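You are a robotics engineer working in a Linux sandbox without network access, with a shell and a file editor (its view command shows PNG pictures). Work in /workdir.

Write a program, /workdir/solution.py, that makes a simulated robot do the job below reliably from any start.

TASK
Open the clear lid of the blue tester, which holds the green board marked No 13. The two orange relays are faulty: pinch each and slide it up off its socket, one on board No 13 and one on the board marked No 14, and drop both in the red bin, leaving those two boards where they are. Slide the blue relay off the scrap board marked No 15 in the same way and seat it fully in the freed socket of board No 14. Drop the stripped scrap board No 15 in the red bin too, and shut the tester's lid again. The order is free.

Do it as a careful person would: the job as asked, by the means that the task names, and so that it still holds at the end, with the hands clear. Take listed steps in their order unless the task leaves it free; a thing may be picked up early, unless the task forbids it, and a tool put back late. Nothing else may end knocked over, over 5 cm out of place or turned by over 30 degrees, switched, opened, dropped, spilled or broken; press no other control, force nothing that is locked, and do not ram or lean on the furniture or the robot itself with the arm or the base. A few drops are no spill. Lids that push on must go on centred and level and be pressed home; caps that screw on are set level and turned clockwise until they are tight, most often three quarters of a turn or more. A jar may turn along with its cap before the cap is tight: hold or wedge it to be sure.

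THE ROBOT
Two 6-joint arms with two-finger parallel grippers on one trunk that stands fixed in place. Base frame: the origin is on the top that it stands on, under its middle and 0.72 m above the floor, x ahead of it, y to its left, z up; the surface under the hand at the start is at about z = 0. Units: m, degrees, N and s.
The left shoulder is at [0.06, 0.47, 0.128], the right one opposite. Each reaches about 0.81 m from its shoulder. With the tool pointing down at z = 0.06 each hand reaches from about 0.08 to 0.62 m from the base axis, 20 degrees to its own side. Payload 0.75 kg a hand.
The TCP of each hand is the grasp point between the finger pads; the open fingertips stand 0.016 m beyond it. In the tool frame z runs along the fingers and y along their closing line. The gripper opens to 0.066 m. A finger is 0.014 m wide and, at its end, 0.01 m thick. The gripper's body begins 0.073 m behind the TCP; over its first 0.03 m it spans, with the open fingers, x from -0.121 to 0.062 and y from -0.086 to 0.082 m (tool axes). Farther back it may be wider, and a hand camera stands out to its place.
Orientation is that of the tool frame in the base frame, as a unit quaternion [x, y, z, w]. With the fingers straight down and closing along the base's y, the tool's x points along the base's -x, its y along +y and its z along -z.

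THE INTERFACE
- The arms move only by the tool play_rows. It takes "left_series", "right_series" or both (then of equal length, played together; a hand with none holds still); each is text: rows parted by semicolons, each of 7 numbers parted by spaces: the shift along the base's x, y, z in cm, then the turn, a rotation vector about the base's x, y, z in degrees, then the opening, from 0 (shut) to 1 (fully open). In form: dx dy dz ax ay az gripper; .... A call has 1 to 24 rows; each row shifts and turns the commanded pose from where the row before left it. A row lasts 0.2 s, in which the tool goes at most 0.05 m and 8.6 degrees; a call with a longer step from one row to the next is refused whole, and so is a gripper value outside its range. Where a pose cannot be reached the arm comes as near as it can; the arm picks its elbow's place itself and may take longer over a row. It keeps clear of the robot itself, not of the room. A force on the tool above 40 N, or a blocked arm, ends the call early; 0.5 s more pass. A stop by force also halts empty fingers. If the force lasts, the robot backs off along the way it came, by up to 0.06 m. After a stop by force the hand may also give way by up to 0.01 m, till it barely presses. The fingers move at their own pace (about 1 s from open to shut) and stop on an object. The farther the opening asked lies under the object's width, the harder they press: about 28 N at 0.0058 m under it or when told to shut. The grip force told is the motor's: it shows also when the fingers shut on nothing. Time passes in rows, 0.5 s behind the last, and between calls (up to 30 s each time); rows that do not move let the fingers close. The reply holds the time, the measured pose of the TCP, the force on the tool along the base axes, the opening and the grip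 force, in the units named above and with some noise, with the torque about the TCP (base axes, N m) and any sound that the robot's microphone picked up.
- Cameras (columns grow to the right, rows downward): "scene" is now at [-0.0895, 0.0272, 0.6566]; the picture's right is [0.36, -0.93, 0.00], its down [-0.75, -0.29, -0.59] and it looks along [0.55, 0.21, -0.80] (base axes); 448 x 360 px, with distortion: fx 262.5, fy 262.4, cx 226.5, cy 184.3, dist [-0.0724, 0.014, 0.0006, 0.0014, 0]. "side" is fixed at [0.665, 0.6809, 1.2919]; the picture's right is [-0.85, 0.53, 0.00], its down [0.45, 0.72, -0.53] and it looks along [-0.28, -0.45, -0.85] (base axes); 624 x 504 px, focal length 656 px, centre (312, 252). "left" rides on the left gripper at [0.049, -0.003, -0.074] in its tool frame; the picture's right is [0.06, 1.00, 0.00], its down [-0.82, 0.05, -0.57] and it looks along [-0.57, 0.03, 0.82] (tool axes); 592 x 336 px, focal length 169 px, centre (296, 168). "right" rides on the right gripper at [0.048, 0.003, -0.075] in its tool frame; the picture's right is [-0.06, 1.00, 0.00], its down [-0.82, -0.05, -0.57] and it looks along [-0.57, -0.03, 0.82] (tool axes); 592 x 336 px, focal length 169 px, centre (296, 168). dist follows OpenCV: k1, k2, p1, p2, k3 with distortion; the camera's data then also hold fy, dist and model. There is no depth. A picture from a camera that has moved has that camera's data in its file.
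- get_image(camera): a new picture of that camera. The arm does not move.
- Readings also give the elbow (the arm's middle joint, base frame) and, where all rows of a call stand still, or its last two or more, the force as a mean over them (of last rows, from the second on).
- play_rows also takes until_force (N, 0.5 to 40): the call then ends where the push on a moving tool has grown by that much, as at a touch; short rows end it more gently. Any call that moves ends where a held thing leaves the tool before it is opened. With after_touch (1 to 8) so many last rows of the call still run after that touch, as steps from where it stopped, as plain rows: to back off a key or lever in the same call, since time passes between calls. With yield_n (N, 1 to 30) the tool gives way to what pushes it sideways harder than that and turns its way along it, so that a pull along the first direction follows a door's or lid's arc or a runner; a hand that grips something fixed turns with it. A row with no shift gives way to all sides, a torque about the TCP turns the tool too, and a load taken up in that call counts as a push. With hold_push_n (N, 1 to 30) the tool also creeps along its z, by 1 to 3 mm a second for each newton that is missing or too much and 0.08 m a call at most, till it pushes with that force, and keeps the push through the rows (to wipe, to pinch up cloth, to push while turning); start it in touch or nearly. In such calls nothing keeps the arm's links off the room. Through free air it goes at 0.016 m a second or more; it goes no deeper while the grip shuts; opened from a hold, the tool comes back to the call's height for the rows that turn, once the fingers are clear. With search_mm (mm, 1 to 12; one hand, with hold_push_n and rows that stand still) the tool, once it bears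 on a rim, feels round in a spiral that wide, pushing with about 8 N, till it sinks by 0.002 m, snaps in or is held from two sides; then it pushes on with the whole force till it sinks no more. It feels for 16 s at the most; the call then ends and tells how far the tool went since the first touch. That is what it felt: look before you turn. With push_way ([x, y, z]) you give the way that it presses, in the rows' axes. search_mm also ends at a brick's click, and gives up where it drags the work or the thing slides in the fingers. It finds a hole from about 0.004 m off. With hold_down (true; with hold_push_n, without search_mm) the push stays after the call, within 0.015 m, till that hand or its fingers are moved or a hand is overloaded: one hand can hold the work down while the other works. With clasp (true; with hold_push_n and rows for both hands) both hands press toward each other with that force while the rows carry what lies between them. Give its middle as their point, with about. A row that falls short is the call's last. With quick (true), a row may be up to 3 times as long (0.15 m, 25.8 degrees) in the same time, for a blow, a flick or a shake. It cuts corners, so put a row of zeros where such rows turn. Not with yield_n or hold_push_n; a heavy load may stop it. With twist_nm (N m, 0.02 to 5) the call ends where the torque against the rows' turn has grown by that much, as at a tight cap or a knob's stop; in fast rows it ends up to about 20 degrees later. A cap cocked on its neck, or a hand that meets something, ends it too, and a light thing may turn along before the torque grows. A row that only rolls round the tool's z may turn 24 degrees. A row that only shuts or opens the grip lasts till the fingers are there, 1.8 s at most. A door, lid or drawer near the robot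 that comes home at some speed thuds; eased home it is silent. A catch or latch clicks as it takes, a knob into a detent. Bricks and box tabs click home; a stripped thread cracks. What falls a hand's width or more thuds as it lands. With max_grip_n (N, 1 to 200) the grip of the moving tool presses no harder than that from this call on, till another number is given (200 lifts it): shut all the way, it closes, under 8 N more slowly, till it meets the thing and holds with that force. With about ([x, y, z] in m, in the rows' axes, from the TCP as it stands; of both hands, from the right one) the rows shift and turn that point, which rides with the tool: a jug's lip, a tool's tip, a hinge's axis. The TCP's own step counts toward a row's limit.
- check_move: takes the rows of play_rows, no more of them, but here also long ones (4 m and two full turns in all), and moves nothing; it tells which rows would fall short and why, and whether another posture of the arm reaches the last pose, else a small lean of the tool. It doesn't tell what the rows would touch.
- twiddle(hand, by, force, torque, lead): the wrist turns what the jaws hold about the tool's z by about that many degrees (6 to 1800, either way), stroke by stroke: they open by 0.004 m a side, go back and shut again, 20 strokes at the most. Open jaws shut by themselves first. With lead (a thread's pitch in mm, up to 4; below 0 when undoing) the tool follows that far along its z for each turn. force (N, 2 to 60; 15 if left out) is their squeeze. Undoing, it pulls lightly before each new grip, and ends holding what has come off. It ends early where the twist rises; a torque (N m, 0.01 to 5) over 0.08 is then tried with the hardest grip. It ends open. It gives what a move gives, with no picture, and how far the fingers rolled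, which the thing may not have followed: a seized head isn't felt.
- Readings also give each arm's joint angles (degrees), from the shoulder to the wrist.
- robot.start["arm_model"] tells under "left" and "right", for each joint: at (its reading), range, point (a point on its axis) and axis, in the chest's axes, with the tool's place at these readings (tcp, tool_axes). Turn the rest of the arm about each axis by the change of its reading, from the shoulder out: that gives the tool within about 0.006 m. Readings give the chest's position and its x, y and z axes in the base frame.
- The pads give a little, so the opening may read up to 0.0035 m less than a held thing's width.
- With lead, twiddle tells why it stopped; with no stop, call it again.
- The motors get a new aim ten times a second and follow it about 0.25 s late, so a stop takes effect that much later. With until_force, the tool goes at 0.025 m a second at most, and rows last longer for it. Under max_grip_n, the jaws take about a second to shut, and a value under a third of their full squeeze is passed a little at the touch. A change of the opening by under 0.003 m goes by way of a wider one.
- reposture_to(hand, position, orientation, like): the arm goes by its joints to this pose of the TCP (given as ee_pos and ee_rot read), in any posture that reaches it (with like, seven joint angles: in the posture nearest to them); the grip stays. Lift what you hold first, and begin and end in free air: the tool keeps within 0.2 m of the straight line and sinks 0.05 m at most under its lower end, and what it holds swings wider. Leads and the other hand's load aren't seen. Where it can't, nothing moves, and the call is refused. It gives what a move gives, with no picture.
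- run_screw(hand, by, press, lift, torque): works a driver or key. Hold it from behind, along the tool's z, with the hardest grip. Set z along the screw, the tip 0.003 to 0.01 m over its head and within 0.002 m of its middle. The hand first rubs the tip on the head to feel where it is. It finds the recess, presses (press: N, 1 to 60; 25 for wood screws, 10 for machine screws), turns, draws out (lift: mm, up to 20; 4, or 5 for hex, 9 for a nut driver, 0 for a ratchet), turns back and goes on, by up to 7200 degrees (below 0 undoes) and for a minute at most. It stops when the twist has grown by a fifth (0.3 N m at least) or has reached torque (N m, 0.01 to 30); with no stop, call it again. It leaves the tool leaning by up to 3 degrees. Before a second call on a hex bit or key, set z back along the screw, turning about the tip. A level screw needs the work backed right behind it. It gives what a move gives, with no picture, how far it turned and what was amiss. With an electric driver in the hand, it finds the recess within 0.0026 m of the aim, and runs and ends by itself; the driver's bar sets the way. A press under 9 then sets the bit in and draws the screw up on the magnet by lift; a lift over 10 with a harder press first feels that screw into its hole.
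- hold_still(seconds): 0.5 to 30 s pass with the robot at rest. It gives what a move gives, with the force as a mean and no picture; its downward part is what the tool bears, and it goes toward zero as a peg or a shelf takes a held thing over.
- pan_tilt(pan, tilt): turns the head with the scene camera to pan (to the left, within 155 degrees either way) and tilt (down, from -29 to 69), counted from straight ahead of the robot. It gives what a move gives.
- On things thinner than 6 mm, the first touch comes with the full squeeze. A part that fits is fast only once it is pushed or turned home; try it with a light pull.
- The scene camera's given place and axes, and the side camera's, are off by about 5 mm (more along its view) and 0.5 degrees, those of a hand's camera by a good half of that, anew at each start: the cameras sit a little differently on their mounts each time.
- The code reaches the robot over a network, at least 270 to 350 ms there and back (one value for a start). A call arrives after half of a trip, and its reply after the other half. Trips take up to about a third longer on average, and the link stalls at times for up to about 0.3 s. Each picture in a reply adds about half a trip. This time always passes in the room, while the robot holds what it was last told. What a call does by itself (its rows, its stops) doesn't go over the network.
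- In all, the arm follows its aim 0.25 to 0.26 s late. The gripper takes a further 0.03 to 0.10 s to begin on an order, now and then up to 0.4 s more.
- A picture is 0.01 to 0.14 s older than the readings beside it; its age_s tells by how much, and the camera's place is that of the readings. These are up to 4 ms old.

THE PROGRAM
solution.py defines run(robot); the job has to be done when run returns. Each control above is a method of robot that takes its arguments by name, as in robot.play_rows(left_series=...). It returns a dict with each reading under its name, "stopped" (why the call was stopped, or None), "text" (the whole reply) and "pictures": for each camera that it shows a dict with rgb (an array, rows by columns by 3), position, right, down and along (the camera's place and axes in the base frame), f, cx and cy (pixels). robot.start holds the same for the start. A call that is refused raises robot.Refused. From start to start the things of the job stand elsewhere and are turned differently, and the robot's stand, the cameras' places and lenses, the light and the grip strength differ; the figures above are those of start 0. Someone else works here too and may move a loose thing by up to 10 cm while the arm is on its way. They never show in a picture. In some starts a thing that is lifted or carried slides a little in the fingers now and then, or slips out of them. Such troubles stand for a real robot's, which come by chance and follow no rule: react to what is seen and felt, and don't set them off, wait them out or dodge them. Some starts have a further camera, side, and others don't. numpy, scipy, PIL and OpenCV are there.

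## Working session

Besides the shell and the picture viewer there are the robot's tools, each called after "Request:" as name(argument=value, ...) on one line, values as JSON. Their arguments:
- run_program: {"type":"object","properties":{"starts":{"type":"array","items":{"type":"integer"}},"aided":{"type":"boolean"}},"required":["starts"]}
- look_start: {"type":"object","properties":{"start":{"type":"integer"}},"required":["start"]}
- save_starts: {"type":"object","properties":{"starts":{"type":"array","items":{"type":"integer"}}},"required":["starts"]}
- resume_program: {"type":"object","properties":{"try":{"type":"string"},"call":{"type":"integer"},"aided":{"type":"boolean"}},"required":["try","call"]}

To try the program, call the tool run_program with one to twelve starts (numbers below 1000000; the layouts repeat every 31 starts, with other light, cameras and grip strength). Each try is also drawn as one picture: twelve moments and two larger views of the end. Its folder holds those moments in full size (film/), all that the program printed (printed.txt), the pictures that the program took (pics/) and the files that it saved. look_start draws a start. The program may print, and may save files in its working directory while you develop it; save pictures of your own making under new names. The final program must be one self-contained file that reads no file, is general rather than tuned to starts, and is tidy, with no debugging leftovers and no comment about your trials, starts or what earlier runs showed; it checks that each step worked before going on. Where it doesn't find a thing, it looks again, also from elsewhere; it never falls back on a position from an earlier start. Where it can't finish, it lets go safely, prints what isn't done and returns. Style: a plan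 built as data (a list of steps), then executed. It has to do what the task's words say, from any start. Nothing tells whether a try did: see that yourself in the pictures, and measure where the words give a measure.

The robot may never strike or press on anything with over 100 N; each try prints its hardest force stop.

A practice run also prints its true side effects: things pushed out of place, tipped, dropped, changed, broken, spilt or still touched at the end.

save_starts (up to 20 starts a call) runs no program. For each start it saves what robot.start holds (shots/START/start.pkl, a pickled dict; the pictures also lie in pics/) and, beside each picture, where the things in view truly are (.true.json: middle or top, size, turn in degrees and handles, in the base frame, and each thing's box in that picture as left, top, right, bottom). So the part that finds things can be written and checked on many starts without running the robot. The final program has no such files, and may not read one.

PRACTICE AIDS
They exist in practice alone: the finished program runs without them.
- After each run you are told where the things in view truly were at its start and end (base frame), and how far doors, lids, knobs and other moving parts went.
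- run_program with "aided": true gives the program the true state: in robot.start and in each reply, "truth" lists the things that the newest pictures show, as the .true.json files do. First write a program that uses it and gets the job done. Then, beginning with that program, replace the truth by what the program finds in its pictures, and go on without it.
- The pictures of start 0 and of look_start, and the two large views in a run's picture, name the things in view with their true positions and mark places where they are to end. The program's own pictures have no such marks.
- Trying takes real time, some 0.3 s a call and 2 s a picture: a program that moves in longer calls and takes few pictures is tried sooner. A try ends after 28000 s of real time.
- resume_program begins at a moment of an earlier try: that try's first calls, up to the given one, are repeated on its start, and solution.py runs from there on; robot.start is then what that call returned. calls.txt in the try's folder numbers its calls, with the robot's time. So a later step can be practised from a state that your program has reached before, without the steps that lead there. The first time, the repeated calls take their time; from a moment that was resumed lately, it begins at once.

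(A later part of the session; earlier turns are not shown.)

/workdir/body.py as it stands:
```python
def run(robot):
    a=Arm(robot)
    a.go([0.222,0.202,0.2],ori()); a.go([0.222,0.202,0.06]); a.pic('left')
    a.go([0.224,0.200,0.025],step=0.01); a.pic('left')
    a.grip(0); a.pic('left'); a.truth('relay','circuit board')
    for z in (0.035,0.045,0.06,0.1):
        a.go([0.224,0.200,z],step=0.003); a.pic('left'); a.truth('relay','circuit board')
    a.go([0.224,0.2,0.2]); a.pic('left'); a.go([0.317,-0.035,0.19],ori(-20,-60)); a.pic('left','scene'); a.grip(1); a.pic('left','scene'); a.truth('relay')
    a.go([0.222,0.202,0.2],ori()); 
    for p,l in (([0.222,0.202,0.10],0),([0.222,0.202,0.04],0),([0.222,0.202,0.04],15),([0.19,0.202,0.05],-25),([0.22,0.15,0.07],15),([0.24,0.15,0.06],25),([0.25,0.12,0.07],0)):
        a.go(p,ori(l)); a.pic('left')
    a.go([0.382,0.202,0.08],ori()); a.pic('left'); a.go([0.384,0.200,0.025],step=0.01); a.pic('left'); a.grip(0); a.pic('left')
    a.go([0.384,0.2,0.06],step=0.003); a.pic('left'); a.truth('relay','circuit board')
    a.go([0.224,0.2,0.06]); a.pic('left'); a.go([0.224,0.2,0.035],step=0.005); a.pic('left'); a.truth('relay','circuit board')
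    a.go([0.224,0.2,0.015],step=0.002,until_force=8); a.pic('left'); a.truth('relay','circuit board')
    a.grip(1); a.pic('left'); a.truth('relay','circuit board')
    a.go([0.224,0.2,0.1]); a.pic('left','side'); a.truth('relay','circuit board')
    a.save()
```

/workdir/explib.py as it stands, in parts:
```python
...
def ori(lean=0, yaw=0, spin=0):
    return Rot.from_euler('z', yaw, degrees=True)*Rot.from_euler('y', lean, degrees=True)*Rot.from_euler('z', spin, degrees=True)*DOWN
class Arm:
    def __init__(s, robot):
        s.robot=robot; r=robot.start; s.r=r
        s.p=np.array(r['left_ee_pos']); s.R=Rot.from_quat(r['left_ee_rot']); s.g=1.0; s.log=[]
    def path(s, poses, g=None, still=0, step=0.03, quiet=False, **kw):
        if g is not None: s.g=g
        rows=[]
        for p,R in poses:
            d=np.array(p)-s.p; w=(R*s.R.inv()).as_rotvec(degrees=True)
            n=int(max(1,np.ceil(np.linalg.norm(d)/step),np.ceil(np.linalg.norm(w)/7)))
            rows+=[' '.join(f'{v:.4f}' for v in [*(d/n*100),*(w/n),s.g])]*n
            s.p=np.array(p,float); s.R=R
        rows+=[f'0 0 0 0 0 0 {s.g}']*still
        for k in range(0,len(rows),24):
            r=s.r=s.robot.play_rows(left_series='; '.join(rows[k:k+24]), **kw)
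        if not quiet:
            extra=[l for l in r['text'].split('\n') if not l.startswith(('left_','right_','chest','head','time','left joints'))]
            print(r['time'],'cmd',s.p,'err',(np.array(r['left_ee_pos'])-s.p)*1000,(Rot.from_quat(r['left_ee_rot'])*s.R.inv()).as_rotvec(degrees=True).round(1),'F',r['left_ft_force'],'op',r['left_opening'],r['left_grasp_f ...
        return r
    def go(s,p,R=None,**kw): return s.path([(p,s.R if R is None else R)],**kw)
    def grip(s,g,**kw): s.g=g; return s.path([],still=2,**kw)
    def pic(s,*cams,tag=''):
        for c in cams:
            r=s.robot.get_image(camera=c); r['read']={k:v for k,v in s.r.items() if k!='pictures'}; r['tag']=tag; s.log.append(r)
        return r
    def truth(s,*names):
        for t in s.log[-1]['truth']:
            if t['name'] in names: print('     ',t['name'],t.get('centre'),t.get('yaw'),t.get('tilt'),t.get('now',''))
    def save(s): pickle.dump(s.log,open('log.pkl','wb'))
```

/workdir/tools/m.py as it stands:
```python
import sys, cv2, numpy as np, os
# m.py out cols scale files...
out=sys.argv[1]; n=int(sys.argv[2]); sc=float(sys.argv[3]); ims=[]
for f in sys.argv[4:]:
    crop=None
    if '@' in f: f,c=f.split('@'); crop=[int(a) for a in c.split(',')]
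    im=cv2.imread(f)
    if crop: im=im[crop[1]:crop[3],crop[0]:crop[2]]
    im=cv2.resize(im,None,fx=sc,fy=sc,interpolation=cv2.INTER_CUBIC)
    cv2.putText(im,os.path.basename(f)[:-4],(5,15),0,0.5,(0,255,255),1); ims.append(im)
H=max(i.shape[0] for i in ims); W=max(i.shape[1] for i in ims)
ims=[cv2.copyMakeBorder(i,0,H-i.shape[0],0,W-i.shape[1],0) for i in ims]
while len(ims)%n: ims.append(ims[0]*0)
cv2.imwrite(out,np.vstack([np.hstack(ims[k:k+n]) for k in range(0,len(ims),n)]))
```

View /workdir/view/a.png

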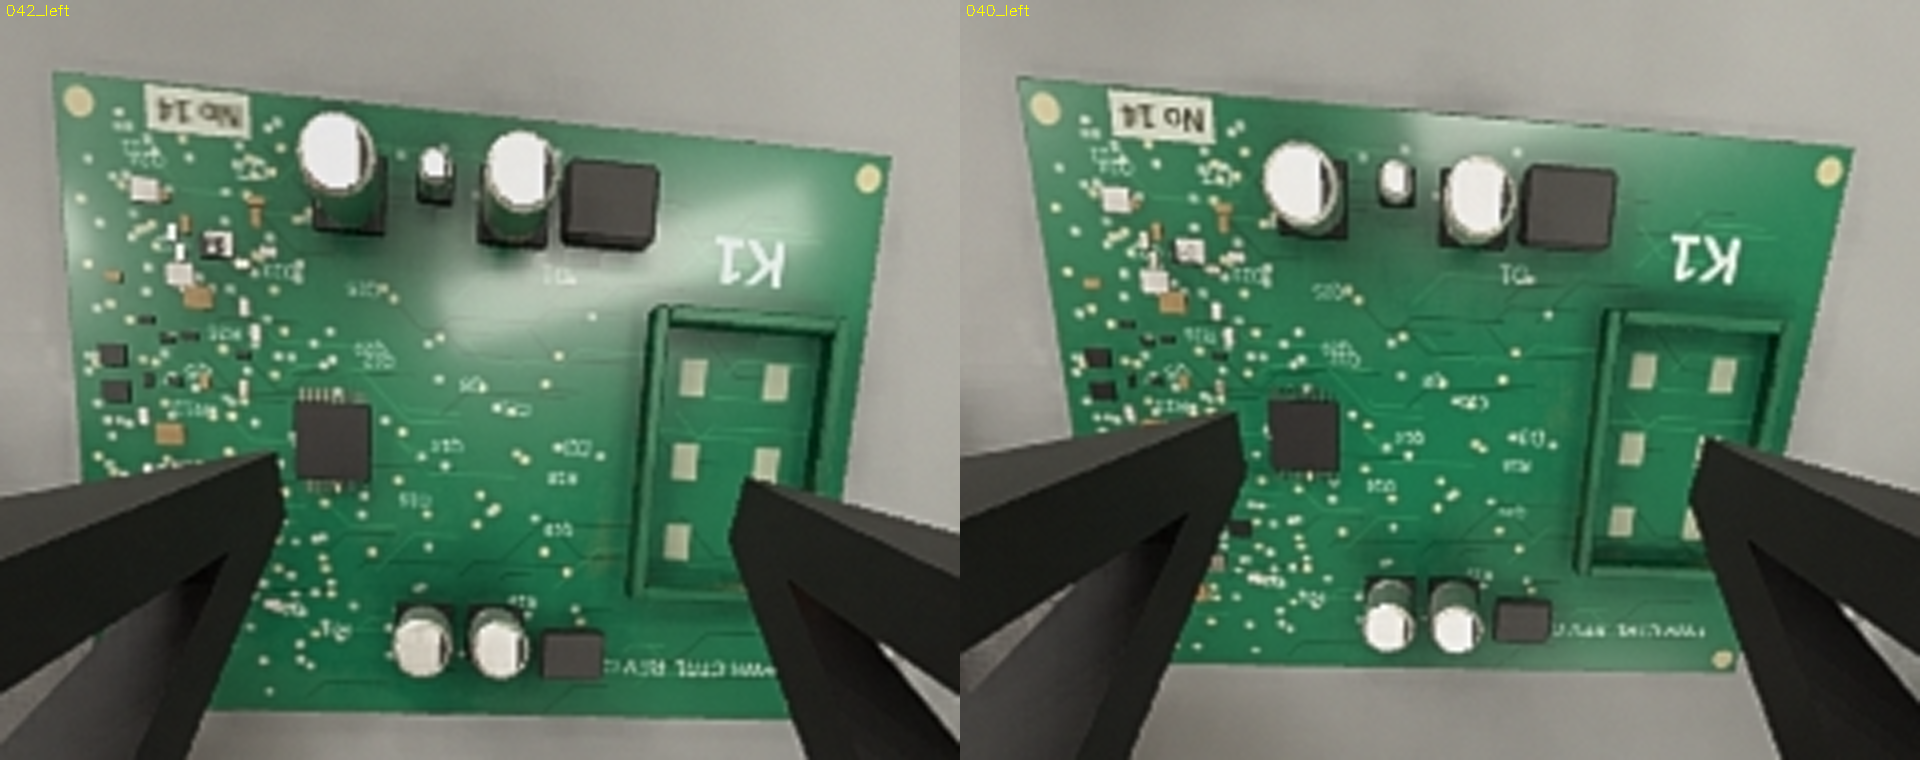

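```bash
cd /workdir; cat > tools/geo.py <<'E'
import numpy as np, cv2, pickle
from scipy.spatial.transform import Rotation as Rot
from scipy.ndimage import map_coordinates
from scipy.optimize import least_squares
np.set_printoptions(precision=4, suppress=True, linewidth=200)
def T(p=(0,0,0),R=None):
    M=np.eye(4); M[:3,3]=p
    if R is not None: M[:3,:3]=R.as_matrix() if hasattr(R,'as_matrix') else R
    return M
inv=np.linalg.inv
def ap(M,P): return np.asarray(P)@M[:3,:3].T+M[:3,3]
def camT(p):
    return T(p['position'],Rot.from_matrix(np.array([p['right'],p['down'],p['along']]).T))
def proj(p,X):
    x=X[...,0]/X[...,2]; y=X[...,1]/X[...,2]
    if 'dist' in p and p['dist'] is not None:
        k1,k2,p1,p2,k3=p['dist']; r=x*x+y*y; s=1+k1*r+k2*r*r+k3*r**3
        x,y=x*s+2*p1*x*y+p2*(r+2*x*x), y*s+p1*(r+2*y*y)+2*p2*x*y
    return np.stack([p['f']*x+p['cx'],p.get('fy',p['f'])*y+p['cy']],-1)
def dT(v): return T(v[:3],Rot.from_rotvec(v[3:]))
def vec(M): return np.r_[M[:3,3]*1000,Rot.from_matrix(M[:3,:3]).as_rotvec(degrees=True)]
def samp(im,uv,order=1): return map_coordinates(im,[uv[...,1]-.5,uv[...,0]-.5],order=order,mode='constant',cval=np.nan)
def rectify(p,M,xr,yr,z,res):
    xs=np.arange(xr[0],xr[1],res)+res/2; ys=np.arange(yr[0],yr[1],res)+res/2
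    X,Y=np.meshgrid(xs,ys,indexing='ij'); P=np.stack([X,Y,X*0+z],-1)
    uv=(proj(p,ap(M,P))-.5).astype(np.float32)
    return cv2.remap(p['rgb'],uv[...,0],uv[...,1],cv2.INTER_CUBIC)
def edgefit(p,M,hx=.059,hy=.079,th=.0016,ranges=(25,12,5,3,3)):
    rgb=p['rgb'].astype(float); g=rgb[...,1]-rgb[...,0]; lum=rgb.max(2)
    for rg in ranges:
        c=inv(M)[:3,3]; pts=[];dirs=[];outs=[]
        for n,d,h,l in (((1,0,0),(0,1,0),hx,hy),((-1,0,0),(0,1,0),hx,hy),((0,1,0),(1,0,0),hy,hx),((0,-1,0),(1,0,0),hy,hx)):
            n=np.array(n,float);d=np.array(d,float); z=0 if c@n>h else th
            for s in np.linspace(-l*.95,l*.95,50): pts.append(n*h+d*s+[0,0,z]);dirs.append(d);outs.append(n)
        pts,dirs,outs=map(np.array,(pts,dirs,outs))
        u=proj(p,ap(M,pts)); t=proj(p,ap(M,pts+dirs*1e-4))-u; o=proj(p,ap(M,pts+outs*1e-4))-u
        n=np.c_[t[:,1],-t[:,0]]; n/=np.linalg.norm(n,axis=1)[:,None]; n*=np.sign((n*o).sum(1))[:,None]
        ss=np.arange(-rg-2,rg+2.01,.25); Q=u[:,None]+n[:,None]*ss[None,:,None]
        pr=samp(g,Q); lm=samp(lum,Q)
        sc=pr[:,:-8]-pr[:,8:]; sc[~(lm[:,8:]>70)]=0; sc=np.nan_to_num(sc)
        k=sc.argmax(1); ok=sc.max(1)>25
        off=[]
        for i in range(len(k)):
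            w=np.clip(sc[i,max(0,k[i]-6):k[i]+7]-sc[i,k[i]]*.5,0,None); off.append((w*ss[4:-4][max(0,k[i]-6):k[i]+7]).sum()/(w.sum()+1e-9))
        tg=u+n*np.array(off)[:,None]
        f=lambda v:((proj(p,ap(M@dT(v),pts[ok]))-tg[ok])*n[ok]).sum(1)
        r=least_squares(f,np.zeros(6),loss='cauchy',f_scale=max(.4,rg/8),x_scale=[.001]*3+[.01]*3); M=M@dT(r.x)
    return M,np.median(np.abs(r.fun)),ok.sum()
E
cat > tools/t1.py <<'E'
from geo import *
L=pickle.load(open('runs/004_start0/log.pkl','rb'))
ims=[]
for i,r in enumerate(L):
    if 'left' not in r['pictures']: continue
    p=r['pictures']['left']; C=camT(p)
    bs=[t for t in r['truth'] if t['name']=='circuit board' and t['centre'][2]<.02]
    if not bs: continue
    b=min(bs,key=lambda t:np.linalg.norm(np.array(t['centre'])-r['read']['left_ee_pos']))
    B=T([*b['centre'][:2],0],Rot.from_euler('z',b['yaw']+90,degrees=True))
    try: M,e,n=edgefit(p,inv(C)@B)
    except Exception as ex: print(i,ex); continue
    Ct=B@inv(M); E=T(r['read']['left_ee_pos'],Rot.from_quat(r['read']['left_ee_rot']))
    Et=Ct@inv(C)@E
    print(i,r['read']['left_ee_pos'],(Et[:3,3]-E[:3,3])*1000,vec(Et@inv(E))[3:].round(2),round(e,2),n, vec(inv(E)@C).round(2))
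    if i in(12,13,14,16,17,18): ims.append(rectify(p,M,(-.065,.065),(-.085,.085),.0016,.00025))
cv2.imwrite('view/a.png',np.vstack([np.hstack(ims[:2]),np.hstack(ims[2:4]),np.hstack(ims[4:])])[...,::-1])
E
PYTHONPATH=tools python3 tools/t1.py
```

```text
Traceback (most recent call last):
  File "/workdir/tools/t1.py", line 1, in <module>
    from geo import *
  File "/workdir/tools/geo.py", line 1, in <module>
    import numpy as np, cv2, pickle
ModuleNotFoundError: No module named 'cv2'
```

View /workdir/view/a.png

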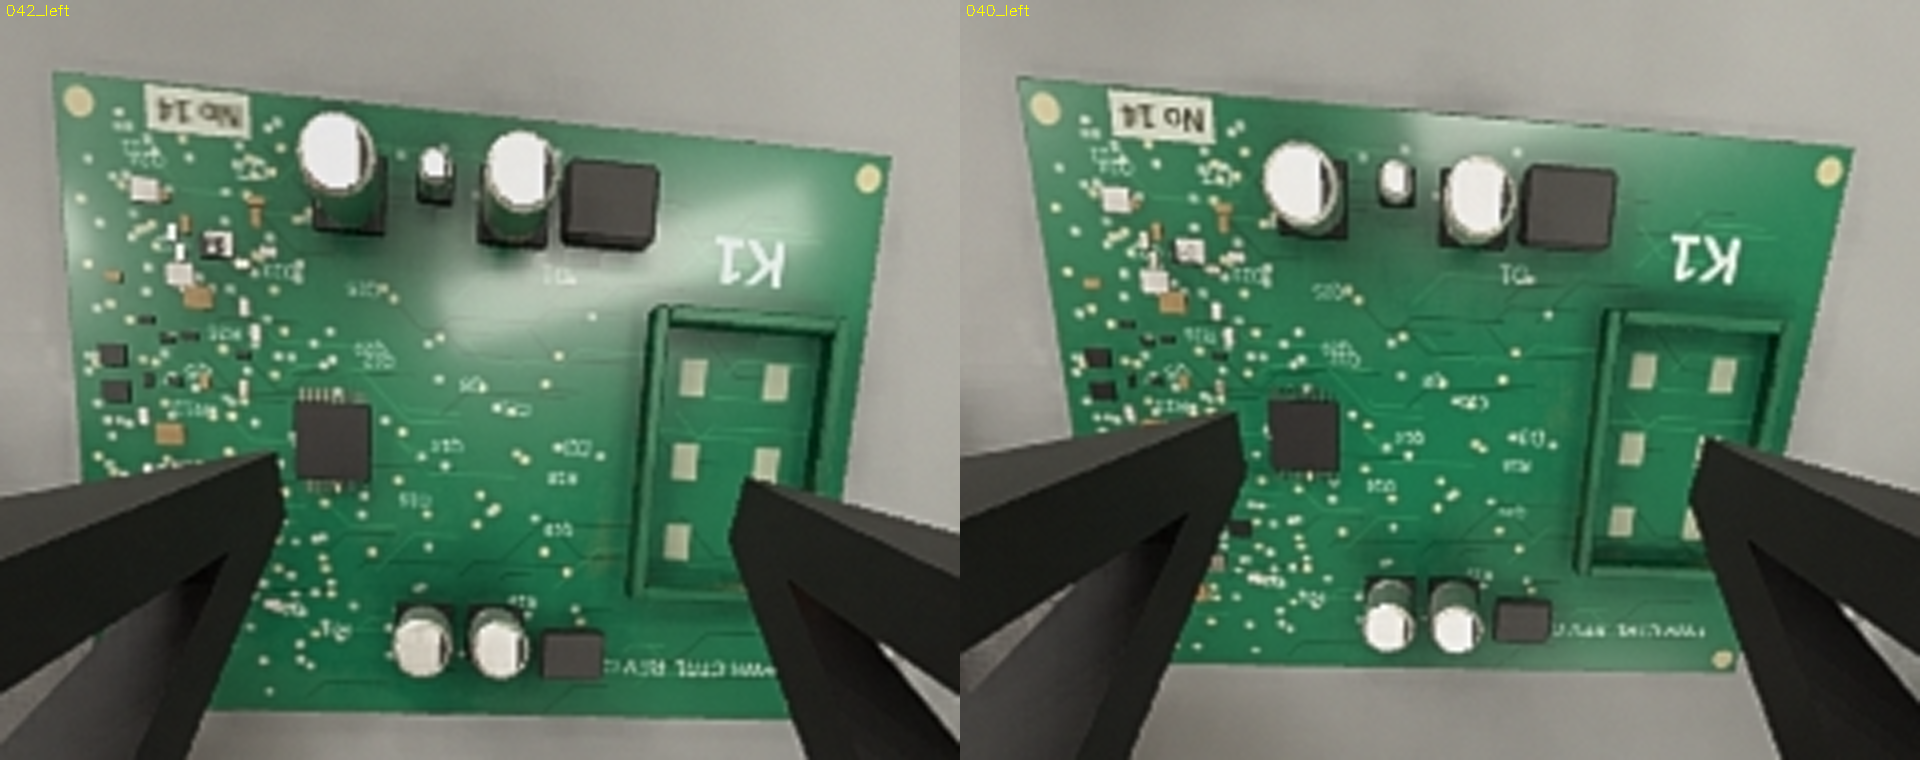

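```bash
cd /workdir; python3 tools/t1.py
```

```text
0 [0.2202, 0.2038, 0.0644] [9.9705 0.9633 2.5405] [ 2.09 -1.44  0.02] 0.07 98 [ 49.22  -2.25 -73.09 -28.07 -26.47  83.64]
1 [0.2224, 0.2013, 0.0287] [ 3.4206 -1.6431  6.4584] [ 4.24 -2.35  1.22] 0.15 68 [ 49.51  -1.55 -74.7  -28.06 -26.45  83.71]
2 [0.2222, 0.2018, 0.0278] [ -9.8778 -24.3465  20.9356] [18.33 -1.91  0.26] 0.1 44 [ 49.41  -2.   -74.49 -28.09 -26.48  83.67]
3 [0.2201, 0.2055, 0.0291] [-10.1936 -28.0639  21.1624] [20.3  -2.74  0.88] 0.13 41 [ 49.76  -2.11 -74.46 -28.06 -26.48  83.7 ]
4 [0.2192, 0.2066, 0.0354] [ 29.8054 -29.1191 -92.4116] [-37.86 -15.81  38.06] 0.0 3 [ 49.61  -1.75 -74.8  -28.02 -26.53  83.68]
5 [0.2192, 0.2061, 0.0504] [-20.0429 -73.1314  -1.7109] [ 48.17 -15.58   4.93] 0.28 43 [ 49.66  -2.1  -74.9  -28.02 -26.4   83.62]
6 [0.2204, 0.204, 0.089] [  3.7679 -37.155   20.8572] [19.89 -7.8   3.23] 0.39 102 [ 49.51  -1.75 -74.8  -28.02 -26.51  83.66]
7 [0.2213, 0.2018, 0.1888] [11.7016  2.5376  4.2166] [ 2.69 -1.94  1.21] 0.08 146 [ 49.82  -2.08 -75.6  -28.09 -26.49  83.63]
8 [0.3137, -0.0298, 0.1835] [  52.2425  227.3254 -203.4422] [  8.89 -31.6   97.01] 0.12 4 [ 49.26  -3.08 -74.79 -28.1  -26.44  83.64]
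10 [0.3138, -0.0317, 0.1836] [  39.5587  426.7553 -110.1361] [   2.4     8.95 -136.33] nan 0 [ 49.97  -3.01 -75.09 -28.2  -26.47  83.64]
12 [0.2205, 0.2039, 0.1047] [11.1099  1.6299  2.7664] [ 2.29 -1.55  0.2 ] 0.07 145 [ 49.6   -1.69 -73.89 -28.07 -26.4   83.61]
13 [0.2201, 0.2043, 0.0453] [ 5.1861 -8.616  10.221 ] [ 7.94 -1.3  -0.39] 0.08 82 [ 49.2   -2.19 -73.89 -28.07 -26.46  83.53]
14 [0.2181, 0.2056, 0.0408] [ 8.7085  2.2875 -0.0406] [ 2.96 -0.98 -0.7 ] 0.08 105 [ 49.16  -1.56 -74.79 -27.94 -26.41  83.74]
15 [0.1873, 0.2042, 0.0468] [-15.8482 -31.9601  -3.7974] [  4.61 -14.96  14.18] 0.21 78 [ 49.71  -1.88 -75.24 -28.27 -26.92  83.78]
16 [0.2174, 0.1547, 0.0696] [9.2358 2.4905 0.3401] [ 2.9  -1.25 -0.29] 0.08 115 [ 49.73  -2.4  -74.76 -27.89 -26.26  83.57]
17 [0.2363, 0.1541, 0.0599] [ 7.2576  3.2695 -0.9511] [ 3.52 -1.35 -0.7 ] 0.06 119 [ 49.04  -2.47 -74.29 -27.93 -26.38  83.59]
18 [0.2468, 0.123, 0.0586] [14.8814 -8.4722 -5.8252] [ 7.89 -1.58 -0.02] 0.09 94 [ 49.87  -1.4  -74.69 -28.12 -26.92  83.68]
19 [0.3761, 0.2045, 0.078] [8.0122 0.4577 1.9986] [ 3.12 -0.72  0.5 ] 0.07 114 [ 49.4   -1.8  -74.6  -28.19 -26.47  83.59]
20 [0.3815, 0.2012, 0.027] [ 1.6819 -1.3259  5.3273] [ 4.68 -1.73  1.82] 0.11 57 [ 49.66  -1.95 -74.39 -28.1  -26.48  83.61]
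21 [0.3814, 0.2017, 0.0249] [ 1.9406 -5.1444  7.2041] [ 6.68 -0.53  0.1 ] 0.08 47 [ 49.76  -1.8  -74.69 -28.1  -26.47  83.69]
22 [0.3769, 0.2049, 0.0428] [ -2.9674  11.2614 -60.6844] [-24.28  -1.13   1.01] 0.09 51 [ 49.58  -1.89 -75.   -28.16 -26.49  83.61]
23 [0.2227, 0.2048, 0.0549] [-11.2663  14.8089 -64.8353] [-26.51  -1.72   0.61] 0.11 71 [ 50.24  -1.86 -74.25 -28.13 -26.41  83.65]
24 [0.2214, 0.2024, 0.038] [-24.7555 -45.9069 -57.6463] [ 11.46  99.71 136.51] 0.03 12 [ 49.65  -2.15 -74.6  -28.03 -26.5   83.61]
25 [0.2218, 0.2014, 0.0302] [ 4.5234 -8.5109  9.9694] [ 8.15 -1.12 -0.5 ] 0.04 59 [ 49.6   -1.75 -74.69 -28.01 -26.46  83.64]
26 [0.2206, 0.2032, 0.0302] [ 4.6951 -9.0382 10.7127] [ 8.61 -1.19 -0.45] 0.05 66 [ 49.45  -1.8  -74.91 -28.01 -26.48  83.62]
27 [0.2199, 0.2034, 0.1042] [11.3582  2.068   2.74  ] [ 2.28 -1.67  0.23] 0.09 146 [ 49.31  -2.17 -75.89 -28.05 -26.41  83.68]
numpy/_core/fromnumeric.py:3860: RuntimeWarning: Mean of empty slice.
  return _methods._mean(a, axis=axis, dtype=dtype,
numpy/_core/_methods.py:144: RuntimeWarning: invalid value encountered in scalar divide
  ret = ret.dtype.type(ret / rcount)
```

View /workdir/view/a.png

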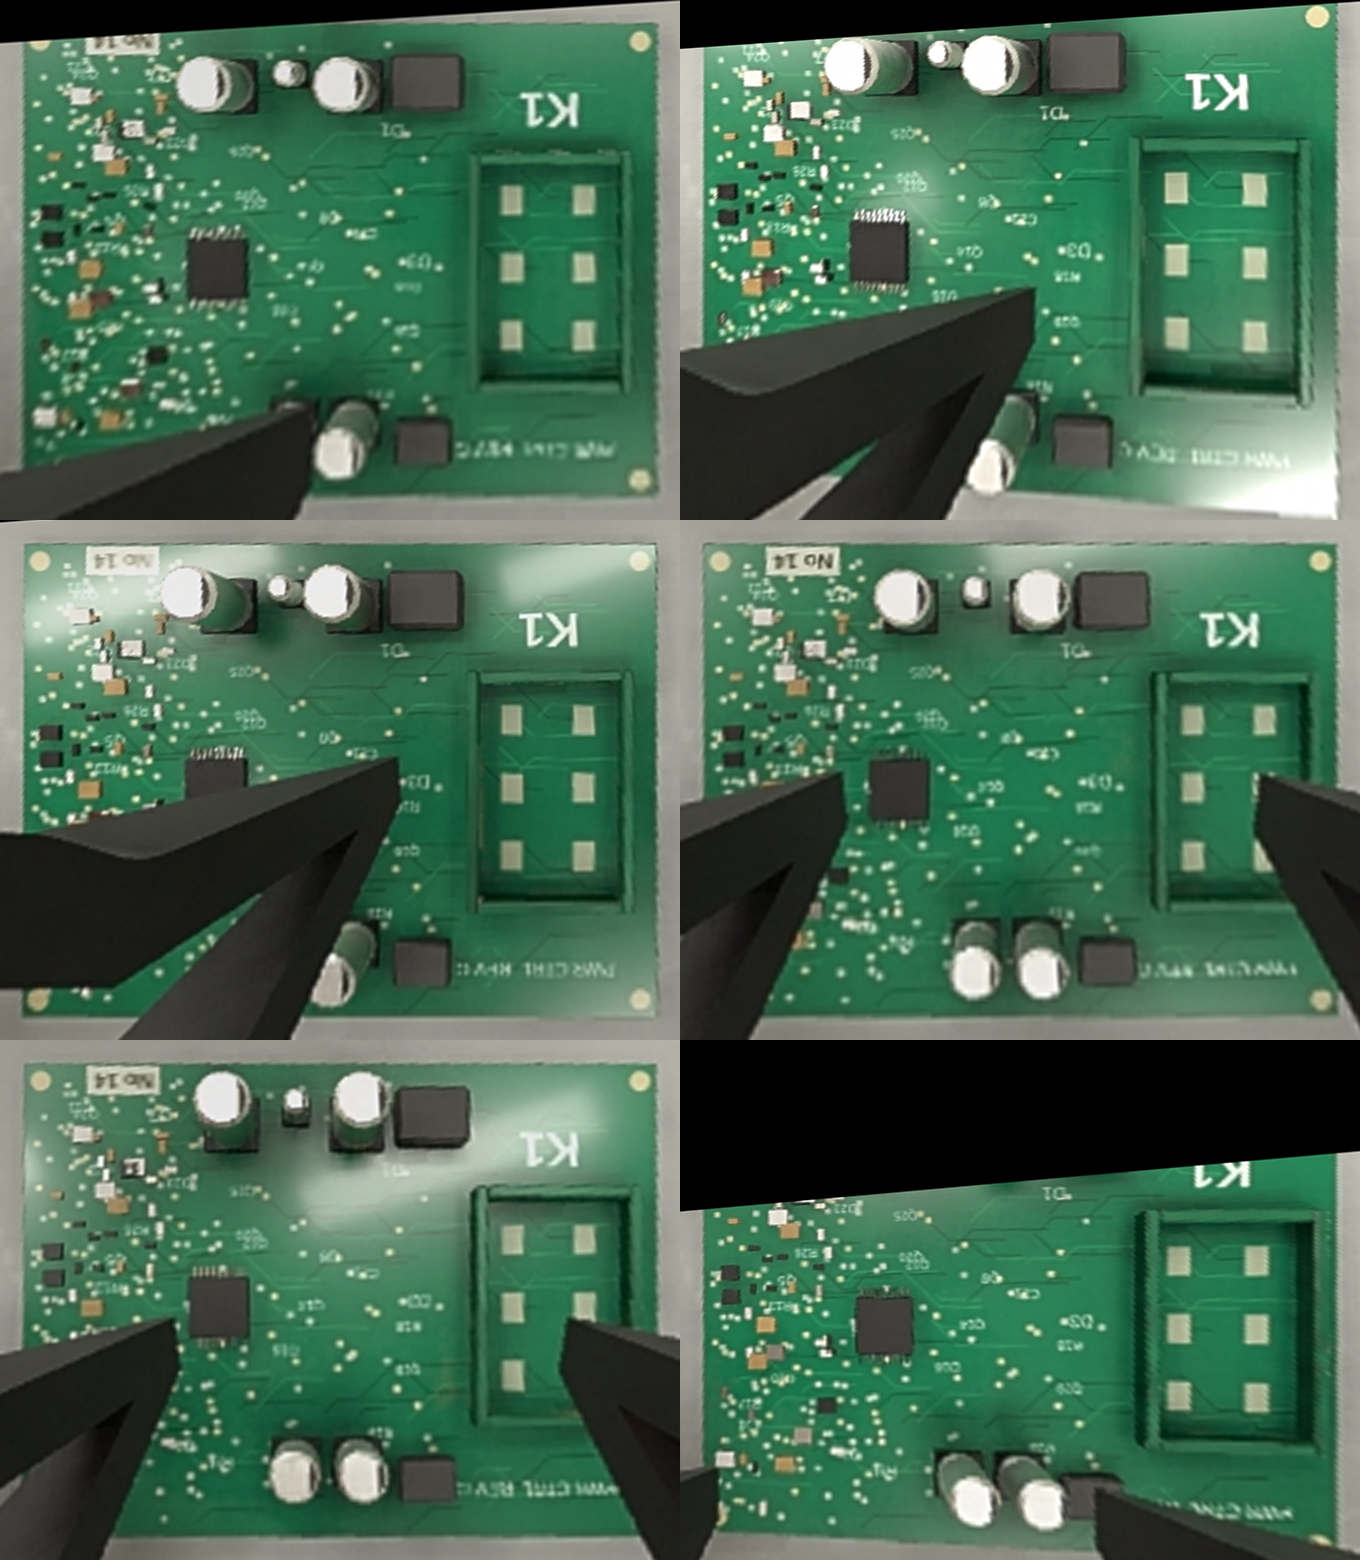

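```bash
cd /workdir; python3 - <<'E'
s=open('explib.py').read()
s=s.replace("s.log=[]","s.log=[]; s.moves=[]")
s=s.replace("        if not quiet:","        s.moves.append((s.p.copy(),s.R.as_quat(),{k:v for k,v in r.items() if k not in('pictures','truth','text')}))\n        if not quiet:")
s=s.replace("pickle.dump(s.log,open('log.pkl','wb'))","pickle.dump(s.log,open('log.pkl','wb')); pickle.dump((s.robot.start.get('arm_model'),s.moves),open('moves.pkl','wb'))")
open('explib.py','w').write(s)
E
cat > body.py <<'E'
def run(robot):
    a=Arm(robot)
    off=np.array([-0.007,-0.001,0.0])
    Y=0.42
    for p,R in (([0.33,Y,0.2],ori(10)),([0.36,Y,0.17],ori(20)),([0.30,Y,0.17],ori(15)),([0.25,Y,0.14],ori(0)),([0.22,Y,0.12],ori(-25)),([0.33,Y-.03,0.2],ori(0,0,90)),([0.33,Y-.10,0.17],ori(0,0,90)),([0.33,Y-.14,0.14],ori(-15,90,0)),([0.33,Y-.02,0.2],ori(0,0,90))):
        a.go(p,R); a.pic('left')
    piv=np.array([0.471,Y,0.064]); h0=np.array([0.327,Y,0.132])-piv
    def pose(th,back=0.006):
        lean=-15+25*th/85; R=ori(lean,0,90)
        return piv+Rot.from_euler('y',th,degrees=True).apply(h0)-R.apply([0,0,back])+off,R
    a.go(*pose(0,0.05)); a.pic('left'); a.go(*pose(0),g=0.6,step=0.01); a.pic('left'); a.grip(0,max_grip_n=15); a.pic('left','scene','side'); a.truth('tester lid')
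    for t0,t1 in ((0,10),(10,30),(30,50),(50,70),(70,83)):
        a.path([pose(t) for t in np.linspace(t0,t1,8)[1:]]); a.pic('left'); a.truth('tester lid')
    a.pic('scene','side')
    a.grip(0.3); a.pic('left'); a.truth('tester lid')
    a.go(*pose(83,0.06),step=0.01); a.pic('left'); a.truth('tester lid')
    a.go([0.40,Y,0.32],ori(0,0,90),g=1,max_grip_n=200); a.pic('left','scene','side'); a.truth('tester lid')
    a.go([0.28,Y,0.25],ori(0)); a.pic('left')
    a.go([0.29,Y+.03,0.16],ori(0)); a.pic('left')
    a.go([0.30,Y+.05,0.15],ori(-15)); a.pic('left')
    a.go([0.33,Y+.051,0.135],ori(-35)); a.pic('left')
    a.go([0.372,Y+.051,0.115],ori(-35)); a.pic('left','side')
    a.go([0.376,Y+.051,0.077],ori(-35),step=0.01); a.pic('left','side','scene'); a.truth('tester lid','relay')
    a.grip(0); a.pic('left'); a.go([0.376,Y+.051,0.115],step=0.005); a.pic('left');  a.truth('tester lid','relay','circuit board')
    a.go([0.30,Y+.051,0.17]); a.go([0.3,0.2,0.22],ori(-10,-30)); a.go([0.29,-0.025,0.16],ori(-20,-60)); a.pic('left','scene'); a.grip(1); a.pic('left'); a.truth('relay')
    a.go([0.33,0.15,0.22],ori(0,0,0)); a.go([0.33,0.17,0.1],ori(0,0,90)); a.pic('left')
    a.go([0.329,0.153,0.06],g=0.6); a.pic('left'); a.go([0.329,0.153,0.019],step=0.01); a.pic('left','side'); a.grip(0); a.pic('left'); a.truth('circuit board')
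    a.go([0.329,0.153,0.07],step=0.005); a.pic('left','side','scene'); a.truth('circuit board')
    a.go([0.329,0.153,0.025],step=0.005); a.grip(0.6); a.go([0.329,0.153,0.1]); a.pic('left'); a.truth('circuit board')
    a.save()
E
cat explib.py body.py > solution.py
```

```text
(no output)
```

Request:
run_program(starts=[0], aided=true)

```text
start 0: the program ran to its end; ended at 106 s after 90 calls; force stops 0; side effects: bare board tipped; bare board was pushed out of place; picture: runs/005_start0/film.png
truly, at the start (base frame, m): tester lid middle [0.386, 0.42, 0.089], turned to -0.0 degrees (shut 0.0, open 85.0); relay middle [0.392, 0.472, 0.069], turned -90.0 degrees; reject bin middle [0.317, -0.035, 0.063], turned 85.0 degrees; relay middle [0.222, 0.202, 0.017], turned -90.0 degrees; relay middle [0.382, 0.202, 0.017], turned -90.0 degrees; relay socket of board No 14 top [0.222, 0.202, 0.002], turned -90.0 degrees; circuit board middle [0.38, 0.15, 0.01], turned -90.0 degrees; lid middle [0.43, -0.47, 0.236], turned -90.0 degrees; deionised water bottle middle [0.43, -0.47, 0.122], turned -90.0 degrees; antistatic brush middle [0.27, -0.5, 0.018], turned -90.0 degrees; tester power switch middle [0.267, 0.335, 0.071], turned to 0.0 degrees (shut 0.0, open 90.0); tester start button middle [0.267, 0.385, 0.061], slid to -0.0 (shut 0.0, open 0.004); spare gripper jaw middle [0.26, -0.41, 0.006], turned -90.0 degrees; circuit board middle [0.435, -0.66, 0.064], turned -90.0 degrees; circuit board middle [0.39, 0.42, 0.062], turned -90.0 degrees; stock bin middle [0.315, -0.245, 0.063], turned -90.0 degrees
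truly, at the end (base frame, m): tester lid middle [0.481, 0.42, 0.152], turned to 79.9 degrees (shut 0.0, open 85.0); relay middle [0.297, -0.008, 0.02], turned 60.0 degrees; reject bin middle [0.317, -0.035, 0.063], turned 85.0 degrees; relay middle [0.222, 0.202, 0.017], turned -90.0 degrees; relay middle [0.374, 0.201, 0.017], turned -91.0 degrees; relay socket of board No 14 top [0.222, 0.202, 0.002], turned -90.0 degrees; circuit board middle [0.373, 0.15, 0.01], turned -90.0 degrees; circuit board middle [0.22, 0.15, 0.01], turned -90.0 degrees; lid middle [0.43, -0.47, 0.236], turned -90.0 degrees; tester power switch middle [0.267, 0.335, 0.071], turned to 0.0 degrees (shut 0.0, open 90.0); board tester cord middle [0.513, 0.198, 0.009]; circuit board middle [0.264, -0.046, 0.082], turned -132.0 degrees; board tester plug middle [0.558, 0.1, 0.046], turned -90.0 degrees; tester start button middle [0.267, 0.385, 0.061], slid to -0.0 (shut 0.0, open 0.004); deionised water bottle middle [0.43, -0.47, 0.122], turned -90.0 degrees; board tester middle [0.355, 0.42, 0.035], turned -90.0 degrees
truly, parts that move: tester lid turns from 0 (shut) to 85 (open) degrees: -0 at the start, -0 to 79.9 on the way, 79.9 at the end; tester power switch turns from 0 (shut) to 90 (open) degrees: 0 at the start, 0 to 0 on the way, 0 at the end; tester start button slides from 0 (shut) to 4 (open) mm: -0 at the start, -0 to -0 on the way, -0 at the end
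] F [2.7, 1.0, -15.4] op 0.0391 28.2 None []
      tester lid [0.481, 0.42, 0.152] None None 79.9
      relay [0.379, 0.47, 0.093] -90.0 21 
      relay [0.222, 0.202, 0.017] -90.0 0 
      relay [0.382, 0.202, 0.017] -90.0 0 
      circuit board [0.38, 0.15, 0.01] -90.0 0 
      circuit board [0.381, 0.418, 0.086] -90.0 21 
73.4 cmd [0.3   0.471 0.17 ] err [-3.5  1.3 -8.7] [-0.4  0.4 -0.4] F [6.7, 2.3, -3.1] op 0.0391 28.2 None []
76.2 cmd [0.3  0.2  0.22] err [ -3.4   5.8 -10. ] [-0.3  0.1  0.3] F [-6.0, 7.7, -6.2] op 0.0391 28.0 None []
78.6 cmd [ 0.29  -0.025  0.16 ] err [ -0.6   8.4 -10.5] [0.7 1.  0.5] F [-6.6, 13.8, -1.8] op 0.0391 28.2 None []
81.2 cmd [ 0.29  -0.025  0.16 ] err [ -0.3   5.6 -10.6] [0.3 0.8 0. ] F [-2.5, 5.8, 0.6] op 0.0662 0.0 None []
      relay [0.297, -0.008, 0.02] 60.0 90 
      relay [0.222, 0.202, 0.017] -90.0 0 
      relay [0.382, 0.202, 0.017] -90.0 0 
      relay [0.285, -0.217, 0.019] -100.0 0 
      relay [0.365, -0.219, 0.019] -84.0 0 
      relay [0.29, -0.271, 0.019] -92.0 0 
      relay [0.37, -0.273, 0.019] -76.0 0 
84.3 cmd [0.33 0.15 0.22] err [ -0.4  -2.5 -19.4] [ 0.9  0.6 -0.5] F [10.1, -12.7, 3.3] op 0.0662 0.1 None []
87.7 cmd [0.33 0.17 0.1 ] err [-3.5  0.1 -3.6] [ 0.7 -0.4 -0.4] F [0.8, -1.3, 5.7] op 0.0662 0.2 None []
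89.4 cmd [0.329 0.153 0.06 ] err [-1.4  3.8 -3.4] [ 0.7 -0.4 -0.3] F [1.8, -1.8, 6.1] op 0.04 0.0 None []
91.7 cmd [0.329 0.153 0.019] err [-1.8  1.8 -2.2] [ 0.9 -0.2  0.2] F [2.2, -1.7, 8.0] op 0.04 0.0 None []
94.3 cmd [0.329 0.153 0.019] err [-1.2  1.1 -1.9] [ 0.6 -0.5  0.2] F [0.2, 0.0, 9.9] op 0.0215 28.0 None []
      circuit board [0.378, 0.149, 0.01] -90.0 0 
      circuit board [0.22, 0.15, 0.01] -90.0 0 
      circuit board [0.264, -0.046, 0.082] -132.0 71 
97.8 cmd [0.329 0.153 0.07 ] err [ -5.9   6.  -23.3] [2.8 1.4 0.2] F [0.9, 0.3, -9.5] op 0.0133 28.5 None []
      circuit board [0.37, 0.155, 0.04] -90.0 2 
      circuit board [0.22, 0.15, 0.01] -90.0 0 
      circuit board [0.264, -0.046, 0.082] -132.0 71 
101.9 cmd [0.329 0.153 0.025] err [-2.5  2.1 -4. ] [ 0.9 -0.1  0.2] F [2.0, -0.9, 4.9] op 0.0133 28.1 None []
103.6 cmd [0.329 0.153 0.025] err [-2.9  2.4 -5.1] [ 1.1 -0.2  0.2] F [1.2, 0.8, 4.5] op 0.0394 0.0 None []
105.0 cmd [0.329 0.153 0.1  ] err [ -5.2   4.3 -22.3] [2.5 0.9 0.3] F [0.0, 0.4, -7.4] op 0.0394 0.1 None []
      circuit board [0.373, 0.15, 0.01] -90.0 0 
      circuit board [0.22, 0.15, 0.01] -90.0 0 
      circuit board [0.264, -0.046, 0.082] -132.0 71
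```

```bash
cd /workdir; head -64 runs/005_start0/printed.txt | cut -c1-200; P=runs/005_start0/pics; ls $P/*_left.png | wc -l;  python3 tools/m.py view/a.png 3 1 $(ls $P/*_left.png | sed -n '2,16p');  python3 tools/m.py view/b.png 3 1 $(ls $P/*_left.png | sed -n '18,32p')
```

```text
2.3 cmd [0.33 0.42 0.2 ] err [-1.2  0.7  4.3] [-0.3 -0.4  0.1] F [0.8, -0.6, 6.0] op 0.0657 0.0 None []
4.0 cmd [0.36 0.42 0.17] err [-3.3  1.6 -1. ] [-0.2 -0.3  0.2] F [-11.5, 0.5, -4.5] op 0.0657 0.1 None []
5.8 cmd [0.3  0.42 0.17] err [ 2.5  1.6 -4.4] [-0.3  1.2  0. ] F [10.3, 0.4, 2.4] op 0.0657 0.1 None []
7.7 cmd [0.25 0.42 0.14] err [-0.1  1.1  0.3] [-0.3  1.1 -0.2] F [8.4, -2.5, 3.4] op 0.0657 0.1 None []
9.9 cmd [0.22 0.42 0.12] err [-2.1  1.5  1.4] [0.  0.3 0. ] F [5.9, -2.8, 4.7] op 0.0657 0.1 None []
14.0 cmd [0.33 0.39 0.2 ] err [-3.3  3.  -1.8] [ 0.8 -0.  -0.6] F [-7.9, 2.2, -6.1] op 0.0657 0.0 None []
15.9 cmd [0.33 0.32 0.17] err [-3.3  5.7  0.2] [1.  0.3 0. ] F [-9.5, 4.4, -3.3] op 0.0657 0.0 None []
17.8 cmd [0.33 0.28 0.14] err [-2.9  4.3 -1.5] [ 0.4  0.2 -0.1] F [-7.6, 8.2, -3.2] op 0.0657 0.1 None []
20.1 cmd [0.33 0.4  0.2 ] err [ 0.3  0.2 -5.9] [ 1.1  0.6 -0.3] F [9.7, -3.2, 1.4] op 0.0657 0.1 None []
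21.9 cmd [0.3071 0.419  0.1803] err [-1.359   0.8    -1.9963] [ 0.5  1.4 -0.3] F [8.3, -2.6, 3.9] op 0.0657 0.1 None []
24.2 cmd [0.3184 0.419  0.1378] err [-1.6471  1.1     3.6044] [ 0.5 -0.3 -0.1] F [0.1, -0.5, 6.5] op 0.04 0.0 None []
27.7 cmd [0.3184 0.419  0.1378] err [3.6529 2.4    3.1044] [ 0.6 -1.3 -0.1] F [7.4, 2.0, -0.7] op 0.0077 21.7 None []
      tester lid [0.386, 0.42, 0.089] None None -0.0
31.4 cmd [0.3327 0.419  0.1618] err [-0.8423  1.8    -4.3399] [ 0.8 -0.  -0.2] F [1.4, 1.0, -15.1] op 0.0077 22.0 None []
      tester lid [0.389, 0.42, 0.099] None None 6.7
34.1 cmd [0.3726 0.419  0.2009] err [-4.2468  2.     -3.0549] [ 0.8  0.6 -0.6] F [-12.8, 2.3, -7.5] op 0.0077 22.2 None []
      tester lid [0.405, 0.42, 0.123] None None 25.8
37.0 cmd [0.4235 0.419  0.224 ] err [-2.9988  2.7     0.6801] [ 0.8  0.1 -1. ] F [-15.6, 4.0, -2.3] op 0.0077 22.0 None []
      tester lid [0.431, 0.42, 0.143] None None 46.6
39.8 cmd [0.4792 0.419  0.2285] err [-2.7325  4.1     3.2554] [ 0.8 -0.4 -1.1] F [-15.3, 2.8, -1.8] op 0.0078 21.8 None []
      tester lid [0.46, 0.42, 0.152] None None 66.4
42.5 cmd [0.5149 0.419  0.2211] err [-1.3251  5.1     4.267 ] [ 0.8 -0.8 -0.6] F [-16.9, 4.9, -0.8] op 0.0083 14.3 None []
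      tester lid [0.481, 0.42, 0.152] None None 79.8
45.3 cmd [0.5149 0.419  0.2211] err [-0.2251  3.7    -2.333 ] [ 0.7  0.6 -0.1] F [-18.2, 3.0, -7.5] op 0.0201 0.1 None []
      tester lid [0.481, 0.42, 0.152] None None 79.9
47.8 cmd [0.5238 0.419  0.2744] err [  1.5443   2.5    -11.3061] [ 0.6 -0.3 -0.2] F [-15.5, 1.9, -8.6] op 0.0201 0.1 None ['left hand out of reach, approached as far as the arm can: row 6 (row 6: join
      tester lid [0.481, 0.42, 0.152] None None 79.9
50.1 cmd [0.4  0.42 0.32] err [  2.7   1.8 -14.7] [0.5 1.5 0. ] F [12.6, -0.9, 8.8] op 0.0656 0.0 None []
      tester lid [0.481, 0.42, 0.152] None None 79.9
55.0 cmd [0.28 0.42 0.25] err [ 0.6  2.  -7.6] [-0.1  0.7  0.8] F [10.0, -1.4, 7.1] op 0.0656 0.1 None []
57.1 cmd [0.29 0.45 0.16] err [-3.6  2.2 -2.2] [-0.5 -0.3  0.1] F [0.7, -1.7, 5.6] op 0.0656 0.1 None []
59.0 cmd [0.3  0.47 0.15] err [-2.4  1.8 -7.2] [-0.6  1.1 -0.2] F [9.0, -1.5, 3.5] op 0.0656 0.0 None []
60.9 cmd [0.33  0.471 0.135] err [-3.3  1.4 -8.2] [-0.5  1.2 -0.4] F [10.7, -1.9, 1.5] op 0.0656 0.1 None []
62.6 cmd [0.372 0.471 0.115] err [-7.9  2.2 -8.3] [-0.4  0.6 -0.5] F [-8.8, -1.8, -0.7] op 0.0656 0.1 None []
65.2 cmd [0.376 0.471 0.077] err [-1.5  2.6 -0.7] [-0.4 -0.6 -0.6] F [-1.9, -1.1, 13.2] op 0.0655 0.1 None []
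      tester lid [0.481, 0.42, 0.152] None None 79.9
      relay [0.392, 0.472, 0.069] -90.0 0 
      relay [0.222, 0.202, 0.017] -90.0 0 
      relay [0.382, 0.202, 0.017] -90.0 0 
68.3 cmd [0.376 0.471 0.077] err [-1.1  6.3 -1.7] [ 0.2 -1.  -0.3] F [-0.3, 4.4, 7.9] op 0.0389 27.9 None []
71.2 cmd [0.376 0.471 0.115] err [ -7.6   2.7 -18.3] [-0.7  1.8 -0.1] F [2.7, 1.0, -15.4] op 0.0391 28.2 None []
      tester lid [0.481, 0.42, 0.152] None None 79.9
      relay [0.379, 0.47, 0.093] -90.0 21 
      relay [0.222, 0.202, 0.017] -90.0 0 
      relay [0.382, 0.202, 0.017] -90.0 0 
      circuit board [0.38, 0.15, 0.01] -90.0 0 
      circuit board [0.381, 0.418, 0.086] -90.0 21 
73.4 cmd [0.3   0.471 0.17 ] err [-3.5  1.3 -8.7] [-0.4  0.4 -0.4] F [6.7, 2.3, -3.1] op 0.0391 28.2 None []
76.2 cmd [0.3  0.2  0.22] err [ -3.4   5.8 -10. ] [-0.3  0.1  0.3] F [-6.0, 7.7, -6.2] op 0.0391 28.0 None []
78.6 cmd [ 0.29  -0.025  0.16 ] err [ -0.6   8.4 -10.5] [0.7 1.  0.5] F [-6.6, 13.8, -1.8] op 0.0391 28.2 None []
81.2 cmd [ 0.29  -0.025  0.16 ] err [ -0.3   5.6 -10.6] [0.3 0.8 0. ] F [-2.5, 5.8, 0.6] op 0.0662 0.0 None []
      relay [0.297, -0.008, 0.02] 60.0 90 
      relay [0.222, 0.202, 0.017] -90.0 0 
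      relay [0.382, 0.202, 0.017] -90.0 0 
      relay [0.285, -0.217, 0.019] -100.0 0 
      relay [0.365, -0.219, 0.019] -84.0 0 
      relay [0.29, -0.271, 0.019] -92.0 0 
      relay [0.37, -0.273, 0.019] -76.0 0 
84.3 cmd [0.33 0.15 0.22] err [ -0.4  -2.5 -19.4] [ 0.9  0.6 -0.5] F [10.1, -12.7, 3.3] op 0.0662 0.1 None []
87.7 cmd [0.33 0.17 0.1 ] err [-3.5  0.1 -3.6] [ 0.7 -0.4 -0.4] F [0.8, -1.3, 5.7] op 0.0662 0.2 None []
89.4 cmd [0.329 0.153 0.06 ] err [-1.4  3.8 -3.4] [ 0.7 -0.4 -0.3] F [1.8, -1.8, 6.1] op 0.04 0.0 None []
91.7 cmd [0.329 0.153 0.019] err [-1.8  1.8 -2.2] [ 0.9 -0.2  0.2] F [2.2, -1.7, 8.0] op 0.04 0.0 None []
94.3 cmd [0.329 0.153 0.019] err [-1.2  1.1 -1.9] [ 0.6 -0.5  0.2] F [0.2, 0.0, 9.9] op 0.0215 28.0 None []
      circuit board [0.378, 0.149, 0.01] -90.0 0 
37
```

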